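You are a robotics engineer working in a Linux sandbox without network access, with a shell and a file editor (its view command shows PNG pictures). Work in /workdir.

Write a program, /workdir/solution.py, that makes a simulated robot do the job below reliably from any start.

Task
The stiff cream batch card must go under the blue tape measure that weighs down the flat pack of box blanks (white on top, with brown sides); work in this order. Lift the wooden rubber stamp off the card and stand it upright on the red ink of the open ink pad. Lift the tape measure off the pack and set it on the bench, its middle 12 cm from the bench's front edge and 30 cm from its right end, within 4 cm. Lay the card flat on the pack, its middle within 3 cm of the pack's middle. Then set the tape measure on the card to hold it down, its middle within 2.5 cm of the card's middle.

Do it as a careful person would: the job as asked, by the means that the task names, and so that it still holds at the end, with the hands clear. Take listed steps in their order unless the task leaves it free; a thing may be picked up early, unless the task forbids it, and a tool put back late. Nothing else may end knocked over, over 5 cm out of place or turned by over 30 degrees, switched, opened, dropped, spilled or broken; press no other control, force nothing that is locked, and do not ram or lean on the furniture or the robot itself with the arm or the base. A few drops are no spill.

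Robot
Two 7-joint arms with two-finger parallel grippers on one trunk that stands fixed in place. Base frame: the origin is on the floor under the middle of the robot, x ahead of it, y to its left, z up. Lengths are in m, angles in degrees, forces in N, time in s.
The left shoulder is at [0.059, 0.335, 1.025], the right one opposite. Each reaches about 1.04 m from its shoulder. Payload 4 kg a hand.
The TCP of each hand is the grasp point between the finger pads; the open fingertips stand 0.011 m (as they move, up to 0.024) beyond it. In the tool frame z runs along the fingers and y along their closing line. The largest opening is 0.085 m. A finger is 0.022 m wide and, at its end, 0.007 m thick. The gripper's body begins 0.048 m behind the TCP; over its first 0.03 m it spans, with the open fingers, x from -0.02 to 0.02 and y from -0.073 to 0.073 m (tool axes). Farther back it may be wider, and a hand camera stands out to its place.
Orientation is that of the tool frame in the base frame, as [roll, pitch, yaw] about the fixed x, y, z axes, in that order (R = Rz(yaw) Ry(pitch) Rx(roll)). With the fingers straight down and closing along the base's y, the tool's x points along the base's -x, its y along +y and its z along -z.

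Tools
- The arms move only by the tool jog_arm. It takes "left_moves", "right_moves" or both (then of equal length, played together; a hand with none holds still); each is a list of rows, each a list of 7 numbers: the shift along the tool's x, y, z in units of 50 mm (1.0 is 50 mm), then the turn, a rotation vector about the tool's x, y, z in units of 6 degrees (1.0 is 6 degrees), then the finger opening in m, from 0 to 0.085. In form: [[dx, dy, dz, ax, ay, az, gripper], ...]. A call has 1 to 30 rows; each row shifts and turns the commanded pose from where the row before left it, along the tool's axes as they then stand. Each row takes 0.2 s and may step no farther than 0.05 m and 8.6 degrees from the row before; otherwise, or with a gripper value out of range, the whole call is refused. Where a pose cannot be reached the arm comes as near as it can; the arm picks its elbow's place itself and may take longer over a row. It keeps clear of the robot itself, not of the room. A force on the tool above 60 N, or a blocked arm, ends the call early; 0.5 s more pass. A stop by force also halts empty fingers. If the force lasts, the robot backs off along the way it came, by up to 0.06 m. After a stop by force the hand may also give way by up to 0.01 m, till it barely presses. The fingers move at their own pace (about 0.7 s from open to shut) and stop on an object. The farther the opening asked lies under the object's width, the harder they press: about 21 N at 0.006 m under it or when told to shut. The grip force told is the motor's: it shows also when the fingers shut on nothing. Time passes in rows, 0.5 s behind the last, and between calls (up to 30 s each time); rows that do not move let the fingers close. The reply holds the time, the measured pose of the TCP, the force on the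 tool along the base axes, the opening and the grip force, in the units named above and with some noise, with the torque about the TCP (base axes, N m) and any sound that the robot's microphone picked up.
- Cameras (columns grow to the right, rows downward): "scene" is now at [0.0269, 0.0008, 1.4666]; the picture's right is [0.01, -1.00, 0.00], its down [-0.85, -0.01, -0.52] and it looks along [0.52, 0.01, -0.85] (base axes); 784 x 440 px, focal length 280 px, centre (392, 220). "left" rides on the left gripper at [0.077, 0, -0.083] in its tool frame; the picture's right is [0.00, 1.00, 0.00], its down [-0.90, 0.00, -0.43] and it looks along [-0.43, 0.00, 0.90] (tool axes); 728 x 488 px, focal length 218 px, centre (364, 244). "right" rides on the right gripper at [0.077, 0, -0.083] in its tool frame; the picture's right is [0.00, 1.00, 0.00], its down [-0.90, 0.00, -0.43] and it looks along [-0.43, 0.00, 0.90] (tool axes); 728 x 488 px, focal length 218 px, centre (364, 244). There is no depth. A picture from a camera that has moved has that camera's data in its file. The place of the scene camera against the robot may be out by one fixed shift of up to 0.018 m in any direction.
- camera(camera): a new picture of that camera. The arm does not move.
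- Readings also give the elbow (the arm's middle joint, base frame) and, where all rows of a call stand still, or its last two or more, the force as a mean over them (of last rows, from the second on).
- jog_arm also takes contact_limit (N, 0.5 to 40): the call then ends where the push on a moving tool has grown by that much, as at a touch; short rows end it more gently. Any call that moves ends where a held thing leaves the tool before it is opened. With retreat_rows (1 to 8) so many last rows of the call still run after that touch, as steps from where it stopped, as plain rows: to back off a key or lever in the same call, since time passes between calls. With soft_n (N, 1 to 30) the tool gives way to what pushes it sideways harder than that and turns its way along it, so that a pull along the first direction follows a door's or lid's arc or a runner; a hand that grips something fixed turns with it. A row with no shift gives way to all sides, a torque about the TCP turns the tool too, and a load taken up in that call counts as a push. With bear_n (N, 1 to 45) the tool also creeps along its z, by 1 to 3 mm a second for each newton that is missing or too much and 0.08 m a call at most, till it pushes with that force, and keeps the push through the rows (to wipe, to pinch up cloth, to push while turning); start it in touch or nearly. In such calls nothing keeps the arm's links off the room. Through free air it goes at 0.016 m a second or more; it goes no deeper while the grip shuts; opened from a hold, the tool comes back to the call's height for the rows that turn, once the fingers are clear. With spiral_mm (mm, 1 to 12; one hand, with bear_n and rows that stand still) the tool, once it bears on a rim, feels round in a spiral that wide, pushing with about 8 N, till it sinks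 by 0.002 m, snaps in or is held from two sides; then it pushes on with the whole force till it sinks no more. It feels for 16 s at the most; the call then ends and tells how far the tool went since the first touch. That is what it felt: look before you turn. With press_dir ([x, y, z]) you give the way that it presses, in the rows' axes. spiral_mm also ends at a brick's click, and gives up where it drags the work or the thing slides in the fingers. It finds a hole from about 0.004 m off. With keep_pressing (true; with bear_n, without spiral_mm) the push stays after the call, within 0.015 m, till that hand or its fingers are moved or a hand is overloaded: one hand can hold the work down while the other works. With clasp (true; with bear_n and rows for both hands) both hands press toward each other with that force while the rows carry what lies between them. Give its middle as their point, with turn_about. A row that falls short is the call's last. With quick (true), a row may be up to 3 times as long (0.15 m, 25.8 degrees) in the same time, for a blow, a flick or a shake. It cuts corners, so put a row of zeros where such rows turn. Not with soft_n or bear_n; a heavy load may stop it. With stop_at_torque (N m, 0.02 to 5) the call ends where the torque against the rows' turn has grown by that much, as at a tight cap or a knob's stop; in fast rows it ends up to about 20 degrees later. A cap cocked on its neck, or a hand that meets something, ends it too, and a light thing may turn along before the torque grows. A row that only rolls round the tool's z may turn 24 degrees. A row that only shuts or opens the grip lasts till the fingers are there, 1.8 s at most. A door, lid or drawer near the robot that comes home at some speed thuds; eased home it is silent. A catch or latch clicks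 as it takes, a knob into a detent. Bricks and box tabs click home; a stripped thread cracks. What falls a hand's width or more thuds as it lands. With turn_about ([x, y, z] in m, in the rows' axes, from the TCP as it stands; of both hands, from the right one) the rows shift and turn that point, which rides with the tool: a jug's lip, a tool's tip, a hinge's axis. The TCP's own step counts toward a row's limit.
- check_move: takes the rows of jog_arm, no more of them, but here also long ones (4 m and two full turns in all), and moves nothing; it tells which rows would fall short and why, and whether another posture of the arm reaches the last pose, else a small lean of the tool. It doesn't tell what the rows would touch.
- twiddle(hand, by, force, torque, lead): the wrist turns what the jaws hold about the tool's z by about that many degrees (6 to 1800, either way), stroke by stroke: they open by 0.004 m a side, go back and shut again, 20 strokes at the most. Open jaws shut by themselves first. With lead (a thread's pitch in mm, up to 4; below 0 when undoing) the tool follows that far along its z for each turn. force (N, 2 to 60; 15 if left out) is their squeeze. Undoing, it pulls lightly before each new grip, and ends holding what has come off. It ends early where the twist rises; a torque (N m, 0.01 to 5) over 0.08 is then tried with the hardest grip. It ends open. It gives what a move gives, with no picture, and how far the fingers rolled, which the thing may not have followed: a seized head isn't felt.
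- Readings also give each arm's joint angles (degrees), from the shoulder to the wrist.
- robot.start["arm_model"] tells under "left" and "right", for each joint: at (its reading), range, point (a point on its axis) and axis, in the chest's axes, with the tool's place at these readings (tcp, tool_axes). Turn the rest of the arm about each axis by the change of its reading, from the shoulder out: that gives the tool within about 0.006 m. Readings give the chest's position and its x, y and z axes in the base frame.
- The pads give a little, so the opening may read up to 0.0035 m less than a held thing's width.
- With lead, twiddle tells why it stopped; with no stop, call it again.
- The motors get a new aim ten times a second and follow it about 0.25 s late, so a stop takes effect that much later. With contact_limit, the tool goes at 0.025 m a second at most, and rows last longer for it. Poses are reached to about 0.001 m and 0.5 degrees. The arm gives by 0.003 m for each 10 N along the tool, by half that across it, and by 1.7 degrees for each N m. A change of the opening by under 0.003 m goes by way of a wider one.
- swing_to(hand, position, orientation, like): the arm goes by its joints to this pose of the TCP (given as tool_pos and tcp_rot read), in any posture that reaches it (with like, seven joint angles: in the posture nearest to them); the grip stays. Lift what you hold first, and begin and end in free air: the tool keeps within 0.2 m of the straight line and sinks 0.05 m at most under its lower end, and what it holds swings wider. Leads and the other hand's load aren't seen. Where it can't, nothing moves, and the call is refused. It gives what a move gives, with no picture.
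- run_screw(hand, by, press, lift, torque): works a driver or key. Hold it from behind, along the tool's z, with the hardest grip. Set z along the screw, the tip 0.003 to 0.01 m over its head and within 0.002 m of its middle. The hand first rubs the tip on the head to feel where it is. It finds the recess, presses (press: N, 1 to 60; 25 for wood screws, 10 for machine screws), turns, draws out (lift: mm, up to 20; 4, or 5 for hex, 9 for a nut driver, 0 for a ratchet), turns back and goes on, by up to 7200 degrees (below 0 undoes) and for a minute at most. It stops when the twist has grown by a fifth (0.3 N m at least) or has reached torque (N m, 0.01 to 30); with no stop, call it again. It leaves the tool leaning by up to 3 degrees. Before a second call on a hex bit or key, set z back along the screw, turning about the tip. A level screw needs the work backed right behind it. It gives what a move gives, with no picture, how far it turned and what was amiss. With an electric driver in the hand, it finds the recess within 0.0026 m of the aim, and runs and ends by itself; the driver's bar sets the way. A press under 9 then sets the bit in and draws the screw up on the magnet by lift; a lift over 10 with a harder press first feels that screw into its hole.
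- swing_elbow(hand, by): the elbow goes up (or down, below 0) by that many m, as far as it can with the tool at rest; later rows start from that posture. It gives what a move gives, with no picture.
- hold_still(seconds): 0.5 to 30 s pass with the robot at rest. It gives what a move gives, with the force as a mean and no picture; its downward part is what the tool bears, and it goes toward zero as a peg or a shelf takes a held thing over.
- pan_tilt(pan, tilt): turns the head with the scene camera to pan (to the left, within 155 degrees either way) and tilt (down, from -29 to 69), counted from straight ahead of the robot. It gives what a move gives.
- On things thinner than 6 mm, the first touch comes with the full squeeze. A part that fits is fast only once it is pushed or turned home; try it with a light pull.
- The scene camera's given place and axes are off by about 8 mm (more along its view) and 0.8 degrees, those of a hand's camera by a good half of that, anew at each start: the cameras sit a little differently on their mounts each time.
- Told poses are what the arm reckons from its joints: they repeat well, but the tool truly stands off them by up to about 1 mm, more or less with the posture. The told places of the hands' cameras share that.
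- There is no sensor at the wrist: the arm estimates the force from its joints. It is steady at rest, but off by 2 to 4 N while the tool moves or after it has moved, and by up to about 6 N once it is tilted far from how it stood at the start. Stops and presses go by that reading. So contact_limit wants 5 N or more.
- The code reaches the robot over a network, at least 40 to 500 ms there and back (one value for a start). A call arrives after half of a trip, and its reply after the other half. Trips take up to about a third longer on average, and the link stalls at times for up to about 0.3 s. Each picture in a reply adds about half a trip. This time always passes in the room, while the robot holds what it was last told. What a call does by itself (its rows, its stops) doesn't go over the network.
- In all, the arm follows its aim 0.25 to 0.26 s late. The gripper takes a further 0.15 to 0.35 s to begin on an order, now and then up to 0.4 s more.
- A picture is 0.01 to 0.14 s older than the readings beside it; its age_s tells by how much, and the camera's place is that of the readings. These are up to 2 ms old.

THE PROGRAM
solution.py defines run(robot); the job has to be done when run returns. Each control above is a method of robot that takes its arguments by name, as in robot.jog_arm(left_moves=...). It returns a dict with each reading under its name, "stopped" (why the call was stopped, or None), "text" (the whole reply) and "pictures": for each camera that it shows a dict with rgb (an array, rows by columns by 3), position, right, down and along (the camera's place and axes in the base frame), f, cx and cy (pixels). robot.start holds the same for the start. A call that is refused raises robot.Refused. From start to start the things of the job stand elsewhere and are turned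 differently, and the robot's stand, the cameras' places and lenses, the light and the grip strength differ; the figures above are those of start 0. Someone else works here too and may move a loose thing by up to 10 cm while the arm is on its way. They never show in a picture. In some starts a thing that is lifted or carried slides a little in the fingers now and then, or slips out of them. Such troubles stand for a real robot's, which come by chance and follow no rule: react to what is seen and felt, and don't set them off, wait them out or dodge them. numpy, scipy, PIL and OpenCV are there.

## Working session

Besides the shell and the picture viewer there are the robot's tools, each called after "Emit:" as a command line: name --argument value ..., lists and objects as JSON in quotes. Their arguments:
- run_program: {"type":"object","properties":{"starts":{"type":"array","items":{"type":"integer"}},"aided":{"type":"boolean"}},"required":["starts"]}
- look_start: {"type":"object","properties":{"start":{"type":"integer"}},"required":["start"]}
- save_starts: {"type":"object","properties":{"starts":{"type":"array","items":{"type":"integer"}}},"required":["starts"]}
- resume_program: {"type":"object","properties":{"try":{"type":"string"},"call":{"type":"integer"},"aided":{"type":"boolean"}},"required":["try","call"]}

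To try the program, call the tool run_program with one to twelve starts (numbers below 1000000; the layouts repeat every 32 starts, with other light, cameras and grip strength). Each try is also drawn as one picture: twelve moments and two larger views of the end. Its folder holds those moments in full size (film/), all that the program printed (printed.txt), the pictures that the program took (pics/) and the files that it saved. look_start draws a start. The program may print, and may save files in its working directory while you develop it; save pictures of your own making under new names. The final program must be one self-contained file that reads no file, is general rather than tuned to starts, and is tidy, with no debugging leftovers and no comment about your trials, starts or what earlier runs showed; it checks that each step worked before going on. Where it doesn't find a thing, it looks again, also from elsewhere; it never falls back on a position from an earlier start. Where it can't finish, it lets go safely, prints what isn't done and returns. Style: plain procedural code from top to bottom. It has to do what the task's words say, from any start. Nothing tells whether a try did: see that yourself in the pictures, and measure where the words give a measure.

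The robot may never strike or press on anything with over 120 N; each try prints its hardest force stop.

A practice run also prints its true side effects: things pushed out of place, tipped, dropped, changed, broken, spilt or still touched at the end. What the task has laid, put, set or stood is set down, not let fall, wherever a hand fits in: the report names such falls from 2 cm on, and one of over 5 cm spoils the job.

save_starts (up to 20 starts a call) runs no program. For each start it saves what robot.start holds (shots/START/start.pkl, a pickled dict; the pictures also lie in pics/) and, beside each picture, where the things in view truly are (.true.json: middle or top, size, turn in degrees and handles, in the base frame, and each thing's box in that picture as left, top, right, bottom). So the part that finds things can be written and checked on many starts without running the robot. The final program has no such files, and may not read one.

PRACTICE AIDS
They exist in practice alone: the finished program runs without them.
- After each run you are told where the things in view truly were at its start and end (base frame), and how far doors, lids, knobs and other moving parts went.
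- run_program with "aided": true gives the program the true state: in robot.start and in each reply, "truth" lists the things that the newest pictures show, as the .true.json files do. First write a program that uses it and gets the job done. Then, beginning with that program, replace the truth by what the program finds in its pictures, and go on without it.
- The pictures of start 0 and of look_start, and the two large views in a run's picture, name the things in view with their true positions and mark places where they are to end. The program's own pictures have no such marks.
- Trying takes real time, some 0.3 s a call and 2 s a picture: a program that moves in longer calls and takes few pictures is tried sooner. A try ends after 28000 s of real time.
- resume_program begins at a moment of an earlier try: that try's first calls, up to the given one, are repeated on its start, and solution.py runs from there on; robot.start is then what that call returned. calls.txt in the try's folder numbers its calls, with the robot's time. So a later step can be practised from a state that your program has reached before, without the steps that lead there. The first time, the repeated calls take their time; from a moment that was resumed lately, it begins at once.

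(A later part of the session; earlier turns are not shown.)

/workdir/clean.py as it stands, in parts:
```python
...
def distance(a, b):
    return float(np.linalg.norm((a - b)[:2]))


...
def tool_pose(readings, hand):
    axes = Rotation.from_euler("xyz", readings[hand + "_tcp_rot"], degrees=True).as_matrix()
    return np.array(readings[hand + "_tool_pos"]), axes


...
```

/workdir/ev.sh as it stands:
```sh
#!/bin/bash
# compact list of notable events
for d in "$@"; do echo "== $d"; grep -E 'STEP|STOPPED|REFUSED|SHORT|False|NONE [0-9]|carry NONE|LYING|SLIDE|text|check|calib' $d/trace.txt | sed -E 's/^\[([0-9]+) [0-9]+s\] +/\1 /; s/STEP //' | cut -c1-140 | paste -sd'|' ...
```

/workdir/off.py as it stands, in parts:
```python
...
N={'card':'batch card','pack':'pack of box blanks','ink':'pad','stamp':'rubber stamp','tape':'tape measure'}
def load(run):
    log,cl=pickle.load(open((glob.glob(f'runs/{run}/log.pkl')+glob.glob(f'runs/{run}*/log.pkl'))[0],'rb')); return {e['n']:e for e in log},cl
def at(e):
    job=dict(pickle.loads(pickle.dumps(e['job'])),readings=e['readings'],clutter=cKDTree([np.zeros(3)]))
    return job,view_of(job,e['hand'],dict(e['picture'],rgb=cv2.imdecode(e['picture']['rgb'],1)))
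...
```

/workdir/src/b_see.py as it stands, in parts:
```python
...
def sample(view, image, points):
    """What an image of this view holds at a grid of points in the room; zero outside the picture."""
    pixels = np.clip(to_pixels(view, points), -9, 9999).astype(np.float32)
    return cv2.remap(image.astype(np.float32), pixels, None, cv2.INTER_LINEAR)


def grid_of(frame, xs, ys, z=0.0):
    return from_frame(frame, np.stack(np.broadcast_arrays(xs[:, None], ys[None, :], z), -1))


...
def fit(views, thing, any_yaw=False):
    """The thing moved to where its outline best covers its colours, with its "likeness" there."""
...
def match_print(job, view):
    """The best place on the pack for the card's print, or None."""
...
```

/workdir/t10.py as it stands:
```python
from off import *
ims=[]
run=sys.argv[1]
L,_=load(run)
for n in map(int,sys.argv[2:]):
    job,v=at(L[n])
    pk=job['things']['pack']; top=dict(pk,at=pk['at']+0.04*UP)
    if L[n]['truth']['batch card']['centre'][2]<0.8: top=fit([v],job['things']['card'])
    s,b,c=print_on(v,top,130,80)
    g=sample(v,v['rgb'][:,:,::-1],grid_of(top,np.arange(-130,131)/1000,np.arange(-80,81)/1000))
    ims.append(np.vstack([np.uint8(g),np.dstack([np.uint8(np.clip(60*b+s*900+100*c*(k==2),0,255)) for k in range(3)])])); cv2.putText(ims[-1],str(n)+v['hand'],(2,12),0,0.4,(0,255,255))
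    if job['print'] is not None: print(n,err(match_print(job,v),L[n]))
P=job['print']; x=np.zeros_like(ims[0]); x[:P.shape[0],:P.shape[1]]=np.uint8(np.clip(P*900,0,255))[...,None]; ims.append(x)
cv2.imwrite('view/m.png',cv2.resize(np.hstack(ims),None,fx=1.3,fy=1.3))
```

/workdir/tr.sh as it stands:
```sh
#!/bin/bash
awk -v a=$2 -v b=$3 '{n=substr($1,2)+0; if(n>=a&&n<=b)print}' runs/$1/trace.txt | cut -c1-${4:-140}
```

Emit:
run_program --starts '[41,47,55,60,61,62]' --aided true

```text
start 41: the program ran to its end; ended at 336 s after 213 calls; force stops 0; side effects: none; picture: runs/018_start41/film.png
truly, at the start (base frame, m): rubber stamp middle [0.64, -0.08, 0.82], turned -90.0 degrees; pad top [0.884, -0.248, 0.794], turned -50.0 degrees; tape measure middle [0.7, 0.16, 0.853], turned -90.0 degrees; checking bench top top [0.69, 0.25, 0.78], turned -90.0 degrees; batch card middle [0.64, -0.08, 0.78], turned -90.0 degrees; pack of box blanks middle [0.7, 0.2, 0.8], turned 0.0 degrees
truly, at the end (base frame, m): rubber stamp middle [0.884, -0.249, 0.833], turned -50.0 degrees; pad top [0.884, -0.248, 0.794], turned -50.0 degrees; tape measure middle [0.697, 0.18, 0.854], turned -59.0 degrees; checking bench top top [0.69, 0.25, 0.78], turned -90.0 degrees; batch card middle [0.697, 0.183, 0.82], turned -89.0 degrees; pack of box blanks middle [0.7, 0.2, 0.8], turned 0.0 degrees
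truly, parts that move: sample box flap turns from 0 (shut) to 150 (open) degrees: -0 at the start, -0 to -0 on the way, -0 at the end; empty bulb box flap turns from 0 (shut) to 150 (open) degrees: 125 at the start, 125 to 125 on the way, 125 at the end; empty bulb box flap turns from 0 (shut) to 150 (open) degrees: 125 at the start, 125 to 125 on the way, 125 at the end; empty bulb box flap turns from 0 (shut) to 150 (open) degrees: 125 at the start, 125 to 125 on the way, 125 at the end; print button slides from 0 (shut) to 4 (open) mm: -0 at the start, -0 to -0 on the way, -0 at the end; spray bottle trigger turns from 0 (shut) to 20 (open) degrees: -0 at the start, -0 to -0 on the way, -0 at the end
Done.
6 steps [213 336s] END cpu 31

start 47: the program ran to its end; ended at 453 s after 255 calls; force stops 0; side effects: none; picture: runs/018_start47/film.png
truly, at the start (base frame, m): rubber stamp middle [0.59, -0.03, 0.82], turned -90.0 degrees; pad top [0.679, -0.353, 0.794], turned -172.0 degrees; tape measure middle [0.65, 0.21, 0.853], turned -90.0 degrees; checking bench top top [0.64, 0.3, 0.78], turned -90.0 degrees; batch card middle [0.59, -0.03, 0.78], turned -90.0 degrees; pack of box blanks middle [0.65, 0.25, 0.8], turned 0.0 degrees; sample box flap middle [0.817, 0.13, 0.876], turned to -0.0 degrees (shut 0.0, open 150.0); ink pad middle [0.684, -0.389, 0.788], turned -172.0 degrees; empty bulb box middle [0.82, 0.21, 0.828], turned -90.0 degrees; empty bulb box flap middle [0.863, 0.21, 0.901], turned to 125.0 degrees (shut 0.0, open 150.0); sample box middle [0.82, 0.13, 0.828], turned -90.0 degrees; empty bulb box middle [0.82, 0.29, 0.828], turned -90.0 degrees; empty bulb box flap middle [0.863, 0.29, 0.901], turned to 125.0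 degrees (shut 0.0, open 150.0)
truly, at the end (base frame, m): rubber stamp middle [0.685, -0.353, 0.833], turned -173.0 degrees; pad top [0.679, -0.353, 0.794], turned -172.0 degrees; tape measure middle [0.653, 0.235, 0.854], turned -60.0 degrees; checking bench top top [0.64, 0.3, 0.78], turned -90.0 degrees; batch card middle [0.651, 0.235, 0.82], turned -90.0 degrees; pack of box blanks middle [0.65, 0.25, 0.8], turned 0.0 degrees; ink pad middle [0.684, -0.389, 0.788], turned -172.0 degrees; light bulb middle [0.819, 0.477, 0.83], turned -70.0 degrees; light bulb middle [0.819, 0.539, 0.83], turned -90.0 degrees
truly, parts that move: sample box flap turns from 0 (shut) to 150 (open) degrees: -0 at the start, -0 to -0 on the way, -0 at the end; empty bulb box flap turns from 0 (shut) to 150 (open) degrees: 125 at the start, 125 to 125 on the way, 125 at the end; empty bulb box flap turns from 0 (shut) to 150 (open) degrees: 125 at the start, 125 to 125 on the way, 125 at the end; empty bulb box flap turns from 0 (shut) to 150 (open) degrees: 125 at the start, 125 to 125 on the way, 125 at the end; voltage dial turns from 0 (shut) to 120 (open) degrees: 60 at the start, 60 to 60 on the way, 60 at the end; print button slides from 0 (shut) to 4 (open) mm: -0 at the start, -0 to -0 on the way, -0 at the end
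Done.
7 steps [255 453s] END cpu 48

start 55: the program ran to its end; ended at 386 s after 258 calls; force stops 0; side effects: none; picture: runs/018_start55/film.png
truly, at the start (base frame, m): rubber stamp middle [0.59, -0.03, 0.82], turned -90.0 degrees; pad top [0.794, -0.122, 0.794], turned -166.0 degrees; tape measure middle [0.65, 0.21, 0.853], turned -90.0 degrees; checking bench top top [0.64, 0.3, 0.78], turned -90.0 degrees; batch card middle [0.59, -0.03, 0.78], turned -90.0 degrees; pack of box blanks middle [0.65, 0.25, 0.8], turned 0.0 degrees; sample box flap middle [0.817, 0.13, 0.876], turned to -0.0 degrees (shut 0.0, open 150.0)
truly, at the end (base frame, m): rubber stamp middle [0.795, -0.122, 0.833], turned -165.0 degrees; pad top [0.794, -0.122, 0.794], turned -166.0 degrees; tape measure middle [0.651, 0.233, 0.854], turned -121.0 degrees; checking bench top top [0.64, 0.3, 0.78], turned -90.0 degrees; batch card middle [0.651, 0.231, 0.82], turned -90.0 degrees; pack of box blanks middle [0.65, 0.25, 0.8], turned 0.0 degrees; light bulb middle [0.819, 0.477, 0.83], turned -70.0 degrees; light bulb middle [0.819, 0.539, 0.83], turned -90.0 degrees
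truly, parts that move: sample box flap turns from 0 (shut) to 150 (open) degrees: -0 at the start, -0 to -0 on the way, -0 at the end; empty bulb box flap turns from 0 (shut) to 150 (open) degrees: 125 at the start, 125 to 125 on the way, 125 at the end; empty bulb box flap turns from 0 (shut) to 150 (open) degrees: 125 at the start, 125 to 125 on the way, 125 at the end; empty bulb box flap turns from 0 (shut) to 150 (open) degrees: 125 at the start, 125 to 125 on the way, 125 at the end; print button slides from 0 (shut) to 4 (open) mm: -0 at the start, -0 to -0 on the way, -0 at the end; spray bottle trigger turns from 0 (shut) to 20 (open) degrees: -0 at the start, -0 to -0 on the way, -0 at the end
Done.
9 steps [258 386s] END cpu 33

start 60: the program ran to its end; ended at 342 s after 227 calls; force stops 0; side effects: none; picture: runs/018_start60/film.png
truly, at the start (base frame, m): rubber stamp middle [0.54, -0.03, 0.82], turned -90.0 degrees; pad top [0.741, -0.132, 0.794], turned 150.0 degrees; tape measure middle [0.6, 0.21, 0.853], turned -90.0 degrees; checking bench top top [0.59, 0.3, 0.78], turned -90.0 degrees; batch card middle [0.54, -0.03, 0.78], turned -90.0 degrees; pack of box blanks middle [0.6, 0.25, 0.8], turned 0.0 degrees; sample box flap middle [0.767, 0.13, 0.876], turned to -0.0 degrees (shut 0.0, open 150.0); empty bulb box flap middle [0.813, 0.21, 0.901], turned to 125.0 degrees (shut 0.0, open 150.0); empty bulb box flap middle [0.813, 0.29, 0.901], turned to 125.0 degrees (shut 0.0, open 150.0); empty bulb box middle [0.77, 0.21, 0.828], turned -90.0 degrees; empty bulb box middle [0.77, 0.29, 0.828], turned -90.0 degrees; sample box middle [0.77, 0.13, 0.828], turned -90.0 degrees; light bulb middle [0.769, 0.477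, 0.83], turned -70.0 degrees
truly, at the end (base frame, m): rubber stamp middle [0.741, -0.132, 0.833], turned -33.0 degrees; pad top [0.741, -0.132, 0.794], turned 150.0 degrees; tape measure middle [0.596, 0.252, 0.854], turned -118.0 degrees; batch card middle [0.593, 0.251, 0.82], turned -89.0 degrees; pack of box blanks middle [0.6, 0.25, 0.8], turned 0.0 degrees; light bulb middle [0.769, 0.477, 0.83], turned -70.0 degrees; light bulb middle [0.769, 0.539, 0.83], turned -90.0 degrees; empty bulb box flap middle [0.813, 0.29, 0.901], turned to 125.0 degrees (shut 0.0, open 150.0); empty bulb box middle [0.77, 0.29, 0.828], turned -90.0 degrees; sponge middle [0.78, -0.38, 0.796]; light bulb middle [0.769, 0.601, 0.83], turned -110.0 degrees; empty bulb box flap middle [0.813, 0.21, 0.901], turned to 125.0 degrees (shut 0.0, open 150.0); empty bulb box middle [0.77, 0.21, 0.828], turned -90.0 degrees
truly, parts that move: sample box flap turns from 0 (shut) to 150 (open) degrees: -0 at the start, -0 to -0 on the way, -0 at the end; empty bulb box flap turns from 0 (shut) to 150 (open) degrees: 125 at the start, 125 to 125 on the way, 125 at the end; empty bulb box flap turns from 0 (shut) to 150 (open) degrees: 125 at the start, 125 to 125 on the way, 125 at the end; empty bulb box flap turns from 0 (shut) to 150 (open) degrees: 125 at the start, 125 to 125 on the way, 125 at the end; print button slides from 0 (shut) to 4 (open) mm: -0 at the start, -0 to -0 on the way, -0 at the end; spray bottle trigger turns from 0 (shut) to 20 (open) degrees: -0 at the start, -0 to -0 on the way, -0 at the end
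Done.
6 steps [227 342s] END cpu 33

start 61: the program ran to its end; ended at 317 s after 207 calls; force stops 0; side effects: none; picture: runs/018_start61/film.png
truly, at the start (base frame, m): rubber stamp middle [0.59, -0.03, 0.82], turned -90.0 degrees; pad top [0.707, -0.148, 0.794], turned -88.0 degrees; tape measure middle [0.65, 0.21, 0.853], turned -90.0 degrees; checking bench top top [0.64, 0.3, 0.78], turned -90.0 degrees; batch card middle [0.59, -0.03, 0.78], turned -90.0 degrees; pack of box blanks middle [0.65, 0.25, 0.8], turned 0.0 degrees; ink pad middle [0.743, -0.147, 0.788], turned -88.0 degrees; sponge middle [0.83, -0.38, 0.796]
truly, at the end (base frame, m): rubber stamp middle [0.707, -0.148, 0.833], turned -91.0 degrees; pad top [0.707, -0.148, 0.794], turned -88.0 degrees; tape measure middle [0.651, 0.231, 0.854], turned -60.0 degrees; checking bench top top [0.64, 0.3, 0.78], turned -90.0 degrees; batch card middle [0.65, 0.233, 0.82], turned -91.0 degrees; pack of box blanks middle [0.65, 0.25, 0.8], turned 0.0 degrees; light bulb middle [0.819, 0.477, 0.83], turned -70.0 degrees; light bulb middle [0.819, 0.539, 0.83], turned -90.0 degrees
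truly, parts that move: sample box flap turns from 0 (shut) to 150 (open) degrees: -0 at the start, -0 to -0 on the way, -0 at the end; empty bulb box flap turns from 0 (shut) to 150 (open) degrees: 125 at the start, 125 to 125 on the way, 125 at the end; empty bulb box flap turns from 0 (shut) to 150 (open) degrees: 125 at the start, 125 to 125 on the way, 125 at the end; empty bulb box flap turns from 0 (shut) to 150 (open) degrees: 125 at the start, 125 to 125 on the way, 125 at the end; spray bottle trigger turns from 0 (shut) to 20 (open) degrees: -0 at the start, -0 to -0 on the way, -0 at the end; voltage dial turns from 0 (shut) to 120 (open) degrees: 60 at the start, 60 to 60 on the way, 60 at the end; print button slides from 0 (shut) to 4 (open) mm: -0 at the start, -0 to -0 on the way, -0 at the end
Done.
6 steps [207 317s] END cpu 31

start 62: the program ran to its end; ended at 312 s after 213 calls; force stops 0; side effects: none; picture: runs/018_start62/film.png
truly, at the start (base frame, m): rubber stamp middle [0.59, 0.02, 0.82], turned -90.0 degrees; pad top [0.716, -0.139, 0.794], turned -135.0 degrees; tape measure middle [0.65, 0.26, 0.853], turned -90.0 degrees; checking bench top top [0.64, 0.35, 0.78], turned -90.0 degrees; batch card middle [0.59, 0.02, 0.78], turned -90.0 degrees; pack of box blanks middle [0.65, 0.3, 0.8], turned 0.0 degrees; ink pad middle [0.742, -0.165, 0.788], turned -135.0 degrees
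truly, at the end (base frame, m): rubber stamp middle [0.716, -0.138, 0.833], turned -136.0 degrees; pad top [0.716, -0.139, 0.794], turned -135.0 degrees; tape measure middle [0.65, 0.296, 0.854], turned -60.0 degrees; checking bench top top [0.64, 0.35, 0.78], turned -90.0 degrees; batch card middle [0.649, 0.297, 0.82], turned -90.0 degrees; pack of box blanks middle [0.65, 0.3, 0.8], turned 0.0 degrees; light bulb middle [0.819, 0.527, 0.83], turned -70.0 degrees; empty bulb box flap middle [0.863, 0.34, 0.901], turned to 125.0 degrees (shut 0.0, open 150.0); empty bulb box middle [0.82, 0.34, 0.828], turned -90.0 degrees
truly, parts that move: sample box flap turns from 0 (shut) to 150 (open) degrees: -0 at the start, -0 to -0 on the way, -0 at the end; empty bulb box flap turns from 0 (shut) to 150 (open) degrees: 125 at the start, 125 to 125 on the way, 125 at the end; empty bulb box flap turns from 0 (shut) to 150 (open) degrees: 125 at the start, 125 to 125 on the way, 125 at the end; empty bulb box flap turns from 0 (shut) to 150 (open) degrees: 125 at the start, 125 to 125 on the way, 125 at the end; voltage dial turns from 0 (shut) to 120 (open) degrees: 60 at the start, 60 to 60 on the way, 60 at the end; print button slides from 0 (shut) to 4 (open) mm: -0 at the start, -0 to -0 on the way, -0 at the end
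Done.
6 steps [213 312s] END cpu 31
```

```bash
cd /workdir; ./ev.sh runs/018* | sed 's/; the commanded pose is now the measured one//g; s/STOPPED stopped in//g' | cut -c1-700; grep -h 'choose\|carry' runs/018*/trace.txt | awk '{for(i=1;i<=NF;i++) if($i ~ /^[0-9]+\.[0-9]+$/){print $3,$i;break}}' | sort -k2 -n | tail -4
```

```text
== runs/018_start41
18 calib 20 1.0 z 0.7808|18 stand_stamp_on_ink|56 set_tape_aside|103 push_card_to_edge|116  row 3 (right hand): the held thing left the tool|119 lift_card_onto_pack|141 push_card_onto_pack|157 set_tape_on_card
== runs/018_start47
18 calib 18 1.0 z 0.779|18 stand_stamp_on_ink|58 set_tape_aside|72 SLIDE 0.02|107 push_card_to_edge|122 lift_card_onto_pack|158 push_card_onto_pack|173 set_tape_on_card|195 SLIDE 0.025|196  row 1 (left hand): the held thing left the tool|203 set_tape_on_card
== runs/018_start55
18 calib 20 1.0 z 0.78|18 stand_stamp_on_ink|54 set_tape_aside|69 SLIDE 0.02|77 set_tape_aside|125 push_card_to_edge|134 push_card_to_edge|149 lift_card_onto_pack|172 push_card_onto_pack|187 set_tape_on_card|206 set_tape_on_card
== runs/018_start60
27 calib 20 0.95 z 0.7801|27 stand_stamp_on_ink|64 set_tape_aside|99 SLIDE 0.02|103 SLIDE 0.015|120 push_card_to_edge|135 lift_card_onto_pack|158 push_card_onto_pack|173 set_tape_on_card
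== runs/018_start61
19 calib 21 0.95 z 0.7801|19 stand_stamp_on_ink|51 set_tape_aside|98 push_card_to_edge|113 lift_card_onto_pack|135 push_card_onto_pack|150 set_tape_on_card
== runs/018_start62
18 calib 21 1.0 z 0.7797|18 stand_stamp_on_ink|52 set_tape_aside|100 push_card_to_edge|115 lift_card_onto_pack|138 push_card_onto_pack|153 set_tape_on_card
choose 2.77
choose 2.93
choose 2.98
choose 2.99
```

```bash
cd /workdir; cat > t16.py <<'E'
from off import *
L,_=load(sys.argv[1]); a,b=int(sys.argv[2]),int(sys.argv[3]); nm=N[sys.argv[4] if len(sys.argv)>4 else 'tape']
for n,e in L.items():
    if a<=n<=b:
        h=e['hand']; tcp,ax=tool_pose(e['readings'],h); t=e['truth'][nm]
        print(n,h[0],np.round(tcp,3),'off',np.round((t['centre']-tcp)*1000).astype(int),'tilt',t['tilt'],'w',e['readings'][h+'_gripper_width'])
E
python t16.py 018_start47 68 77; echo; python t16.py 018_start55 65 77; echo; python t16.py 018_start60 95 106; echo; python t16.py 018_start55 196 206; ./tr.sh 018_start47 137 158 | grep -v 'sight pack'
```

```text
70 l [0.648 0.2   0.883] off [ 0 -3 -6] tilt 0 w 0.032
72 l [0.64  0.158 0.878] off [  1   1 -27] tilt 10 w 0.032
76 l [0.636 0.132 0.896] off [  0   0 -27] tilt 10 w 0.032

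65 r [0.644 0.194 0.884] off [ 1  3 -7] tilt 0 w 0.032
67 r [0.636 0.153 0.881] off [ 1  3 -7] tilt 0 w 0.032
69 r [0.629 0.113 0.88 ] off [  3   9 -54] tilt 31 w 0.032
75 l [0.564 0.138 1.028] off [  78   -1 -215] tilt 1 w 0.0852
77 l [0.622 0.238 0.952] off [  20 -101 -139] tilt 1 w 0.0852

95 r [ 0.519 -0.212  0.851] off [ 3  4 -7] tilt 0 w 0.032
97 r [ 0.511 -0.251  0.848] off [ 4  2 -7] tilt 0 w 0.032
99 r [ 0.503 -0.292  0.845] off [ 12   8 -31] tilt 0 w 0.032
103 r [ 0.498 -0.304  0.865] off [ 13   7 -39] tilt 0 w 0.032

199 r [ 0.613 -0.251  0.859] off [ 3  1 -7] tilt 0 w 0.032
204 r [ 0.546 -0.248  1.033] off [  92   10 -220] tilt 1 w 0.0852
206 r [ 0.599 -0.332  0.953] off [  39   94 -140] tilt 1 w 0.0852
[140 245s]    swing right True [-30.   7.  11. 107. -45.  67. 100.]
[142 248s]    truth batch  [0.651 0.2   0.82 ] yaw -89.0 d [ 72 109 -49] tilt 0
[142 248s]    sight card left NONE
[144 253s]    sight card 2 NONE
[146 260s]    sight card 2 NONE
[151 274s]    sight card 2 NONE
[154 284s]    sight card 2 [0.653 0.199 0.819] 91 L=0.96 err [ 2 -1] 0
[158 296s]    sight card 2 [0.653 0.2   0.819] 91 L=0.95 err [2 0] 0
[158 296s] STEP push_card_onto_pack
```

```bash
cd /workdir; python t10.py 018_start47 142 144 146 154 158; grep 'sight card' runs/018_start47/trace.txt | tail -9 | cut -c1-100
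```

```text
142 card 0.33 [-2  2] -1
144 card 0.71 [0 1] -1
146 card 0.70 [-1  1] 0
154 card 0.95 [2 0] 0
158 card 0.91 [1 1] 0
[158 296s]    sight card 2 [0.653 0.2   0.819] 91 L=0.95 err [2 0] 0
[162 302s]    sight card 2 [0.652 0.209 0.819] 91 L=0.63 err [1 9] 0
[165 309s]    sight card 2 NONE
[171 324s]    sight card left [0.65  0.237 0.819] 90 L=0.91 err [-1  2] -0
[173 329s]    sight card 2 [0.651 0.237 0.819] 90 L=0.91 err [0 2] -0
[237 413s]    sight card left [0.651 0.236 0.819] 90 L=0.93 err [0 1] 0
[243 419s]    sight card 2 [0.653 0.245 0.819] 92 L=0.68 err [ 2 10] 2
[249 435s]    sight card left NONE
[251 441s]    sight card 2 [0.65  0.237 0.819] 448 L=0.78 err [-1  2] -2
```

View /workdir/view/m.png

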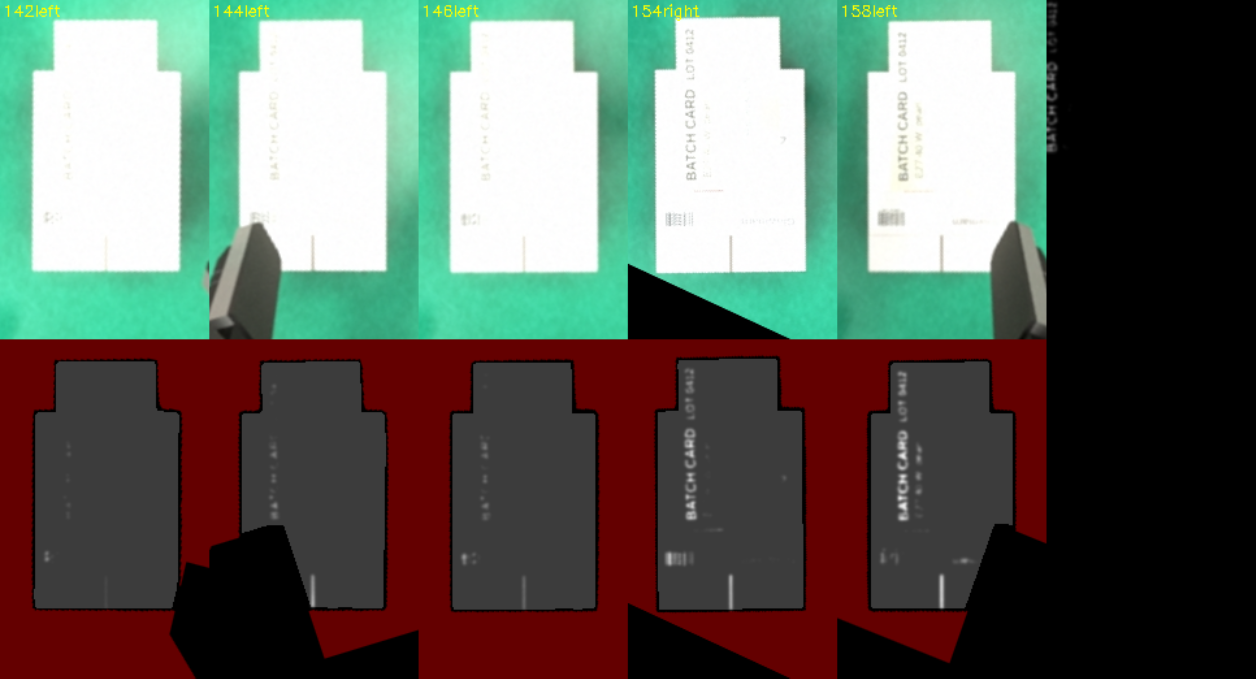

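```bash
cd /workdir; cat > t17.py <<'E'
from off import *
from multiprocessing import Pool
import os,re
cv2.setNumThreads(1)
if not os.path.exists('cases.pkl'):
    cases=[]
    for run,pos,neg in (('018_start47',(142,144,146,154,171,173,237,249,251),(121,)),('015_start47',(96,98,100,108,110),()),('009_start7',(148,184,186,188,196),()),('013_start13',(146,176,188),(88,114,117,119)),('013_start16',(),(71,77,79)),('013_start1',(),(81,83,106,137,187)),('013_start19',(169,),(97,99,101,122)),('015_start44',(102,),()),('015_start46',(111,),()),('015_start50',(104,),())):
        L,_=load(run)
        ns=[n for n,e in L.items() if e['job']['print'] is not None]
        first=max(n for n,e in L.items() if e['job']['print'] is None)
        job,v=at(L[first]); card=fit([v],job['things']['card'])
        for n in pos+neg:
            if n in L: cases.append((run,n,n in pos,L[n],L[first],card))
    pickle.dump(cases,open('cases.pkl','wb'))
cases=pickle.load(open('cases.pkl','rb'))
def make(k,c,power,reg):
    def print_on(view, frame, half_length, half_width):
        points = grid_of(frame, *(np.arange(-half, half + 1) / 1000 for half in (half_length, half_width)))
        grey = sample(view, view["rgb"].min(2) * view["seen"], points)
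        paper = cv2.morphologyEx(grey, cv2.MORPH_CLOSE, np.ones((7, 7), np.uint8))
        bare = cv2.erode(np.float32(paper > 0.65 * np.percentile(paper, 95)), np.ones((5, 5), np.uint8))
        dark = 1 - grey / np.maximum(paper, 1)
        grain = np.median(dark[bare > 0]) if bare.any() else 0
        strokes = np.clip(dark - k * grain - c, 0.0, 0.4) * bare
        coloured = sample(view, (view["masks"]["green"] | view["masks"]["red"]) * view["seen"], points)
        return cv2.GaussianBlur(np.float32(strokes ** power), (0, 0), 1.0), bare, coloured
    return print_on
def one(a):
    (run,n,pos,e,e0,card),par=a
    clean.print_on=make(*par)
    j0,v0=at(e0); job,v=at(e); job['print']=clean.print_on(v0,card,59,33)[0]
    c=clean.match_print(job,v)
    if not c: return 0,False
    return c['likeness'],distance(c['at'],np.array(e['truth']['batch card']['centre']))<0.006
for par in eval(sys.argv[1]):
    with Pool(2) as p: R=p.map(one,[(c,par) for c in cases])
    print(par,'\n pos',' '.join(f"{r[0]:.2f}{'' if r[1] else '!'}" for r,c in zip(R,cases) if c[2]),'\n neg',' '.join(f"{r[0]:.2f}" for r,c in zip(R,cases) if not c[2]))
E
time python t17.py "[(0,0.05,1,0),(2,0.015,1,0),(2,0.015,0.5,0),(3,0.01,0.6,0)]"
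```

```text
(0, 0.05, 1, 0) 
 pos 0.25! 0.65 0.60 0.94 0.88 0.89 0.94 0.57! 0.76 0.26! 0.35! 0.38 0.36! 0.35! 0.86 0.84 0.74 0.89 0.88 0.88 0.94 0.93 0.93 0.64! 0.55! 0.84 
 neg 0.48 0.54 0.44 0.46 0.42 0.43 0.42 0.40 0.37 0.40 0.37 0.30 0.39 0.44 0.41 0.56
(2, 0.015, 1, 0) 
 pos 0.44 0.75 0.71 0.94 0.90 0.91 0.94 0.62 0.78 0.27! 0.33! 0.59 0.34! 0.34! 0.90 0.85 0.75 0.91 0.91 0.91 0.95 0.94 0.93 0.65! 0.52! 0.85 
 neg 0.49 0.52 0.45 0.47 0.43 0.44 0.43 0.41 0.39 0.42 0.39 0.28 0.40 0.44 0.42 0.58
(2, 0.015, 0.5, 0) 
 pos 0.55 0.78 0.75 0.94 0.91 0.92 0.95 0.68 0.79 0.26! 0.31! 0.66 0.35 0.30! 0.92 0.85 0.74 0.92 0.95 0.93 0.95 0.92 0.92 0.64! 0.58! 0.85 
 neg 0.51 0.46 0.46 0.48 0.43 0.43 0.44 0.42 0.42 0.43 0.41 0.31 0.42 0.45 0.44 0.62
(3, 0.01, 0.6, 0) 
 pos 0.56 0.79 0.76 0.94 0.92 0.93 0.95 0.68 0.79 0.27! 0.31! 0.67 0.35 0.31! 0.92 0.85 0.74 0.92 0.94 0.93 0.95 0.93 0.93 0.65! 0.59! 0.85 
 neg 0.51 0.47 0.46 0.48 0.43 0.44 0.44 0.42 0.42 0.43 0.41 0.27 0.42 0.45 0.44 0.61
real	2m33.175s
user	4m29.104s
sys	0m2.082s
```

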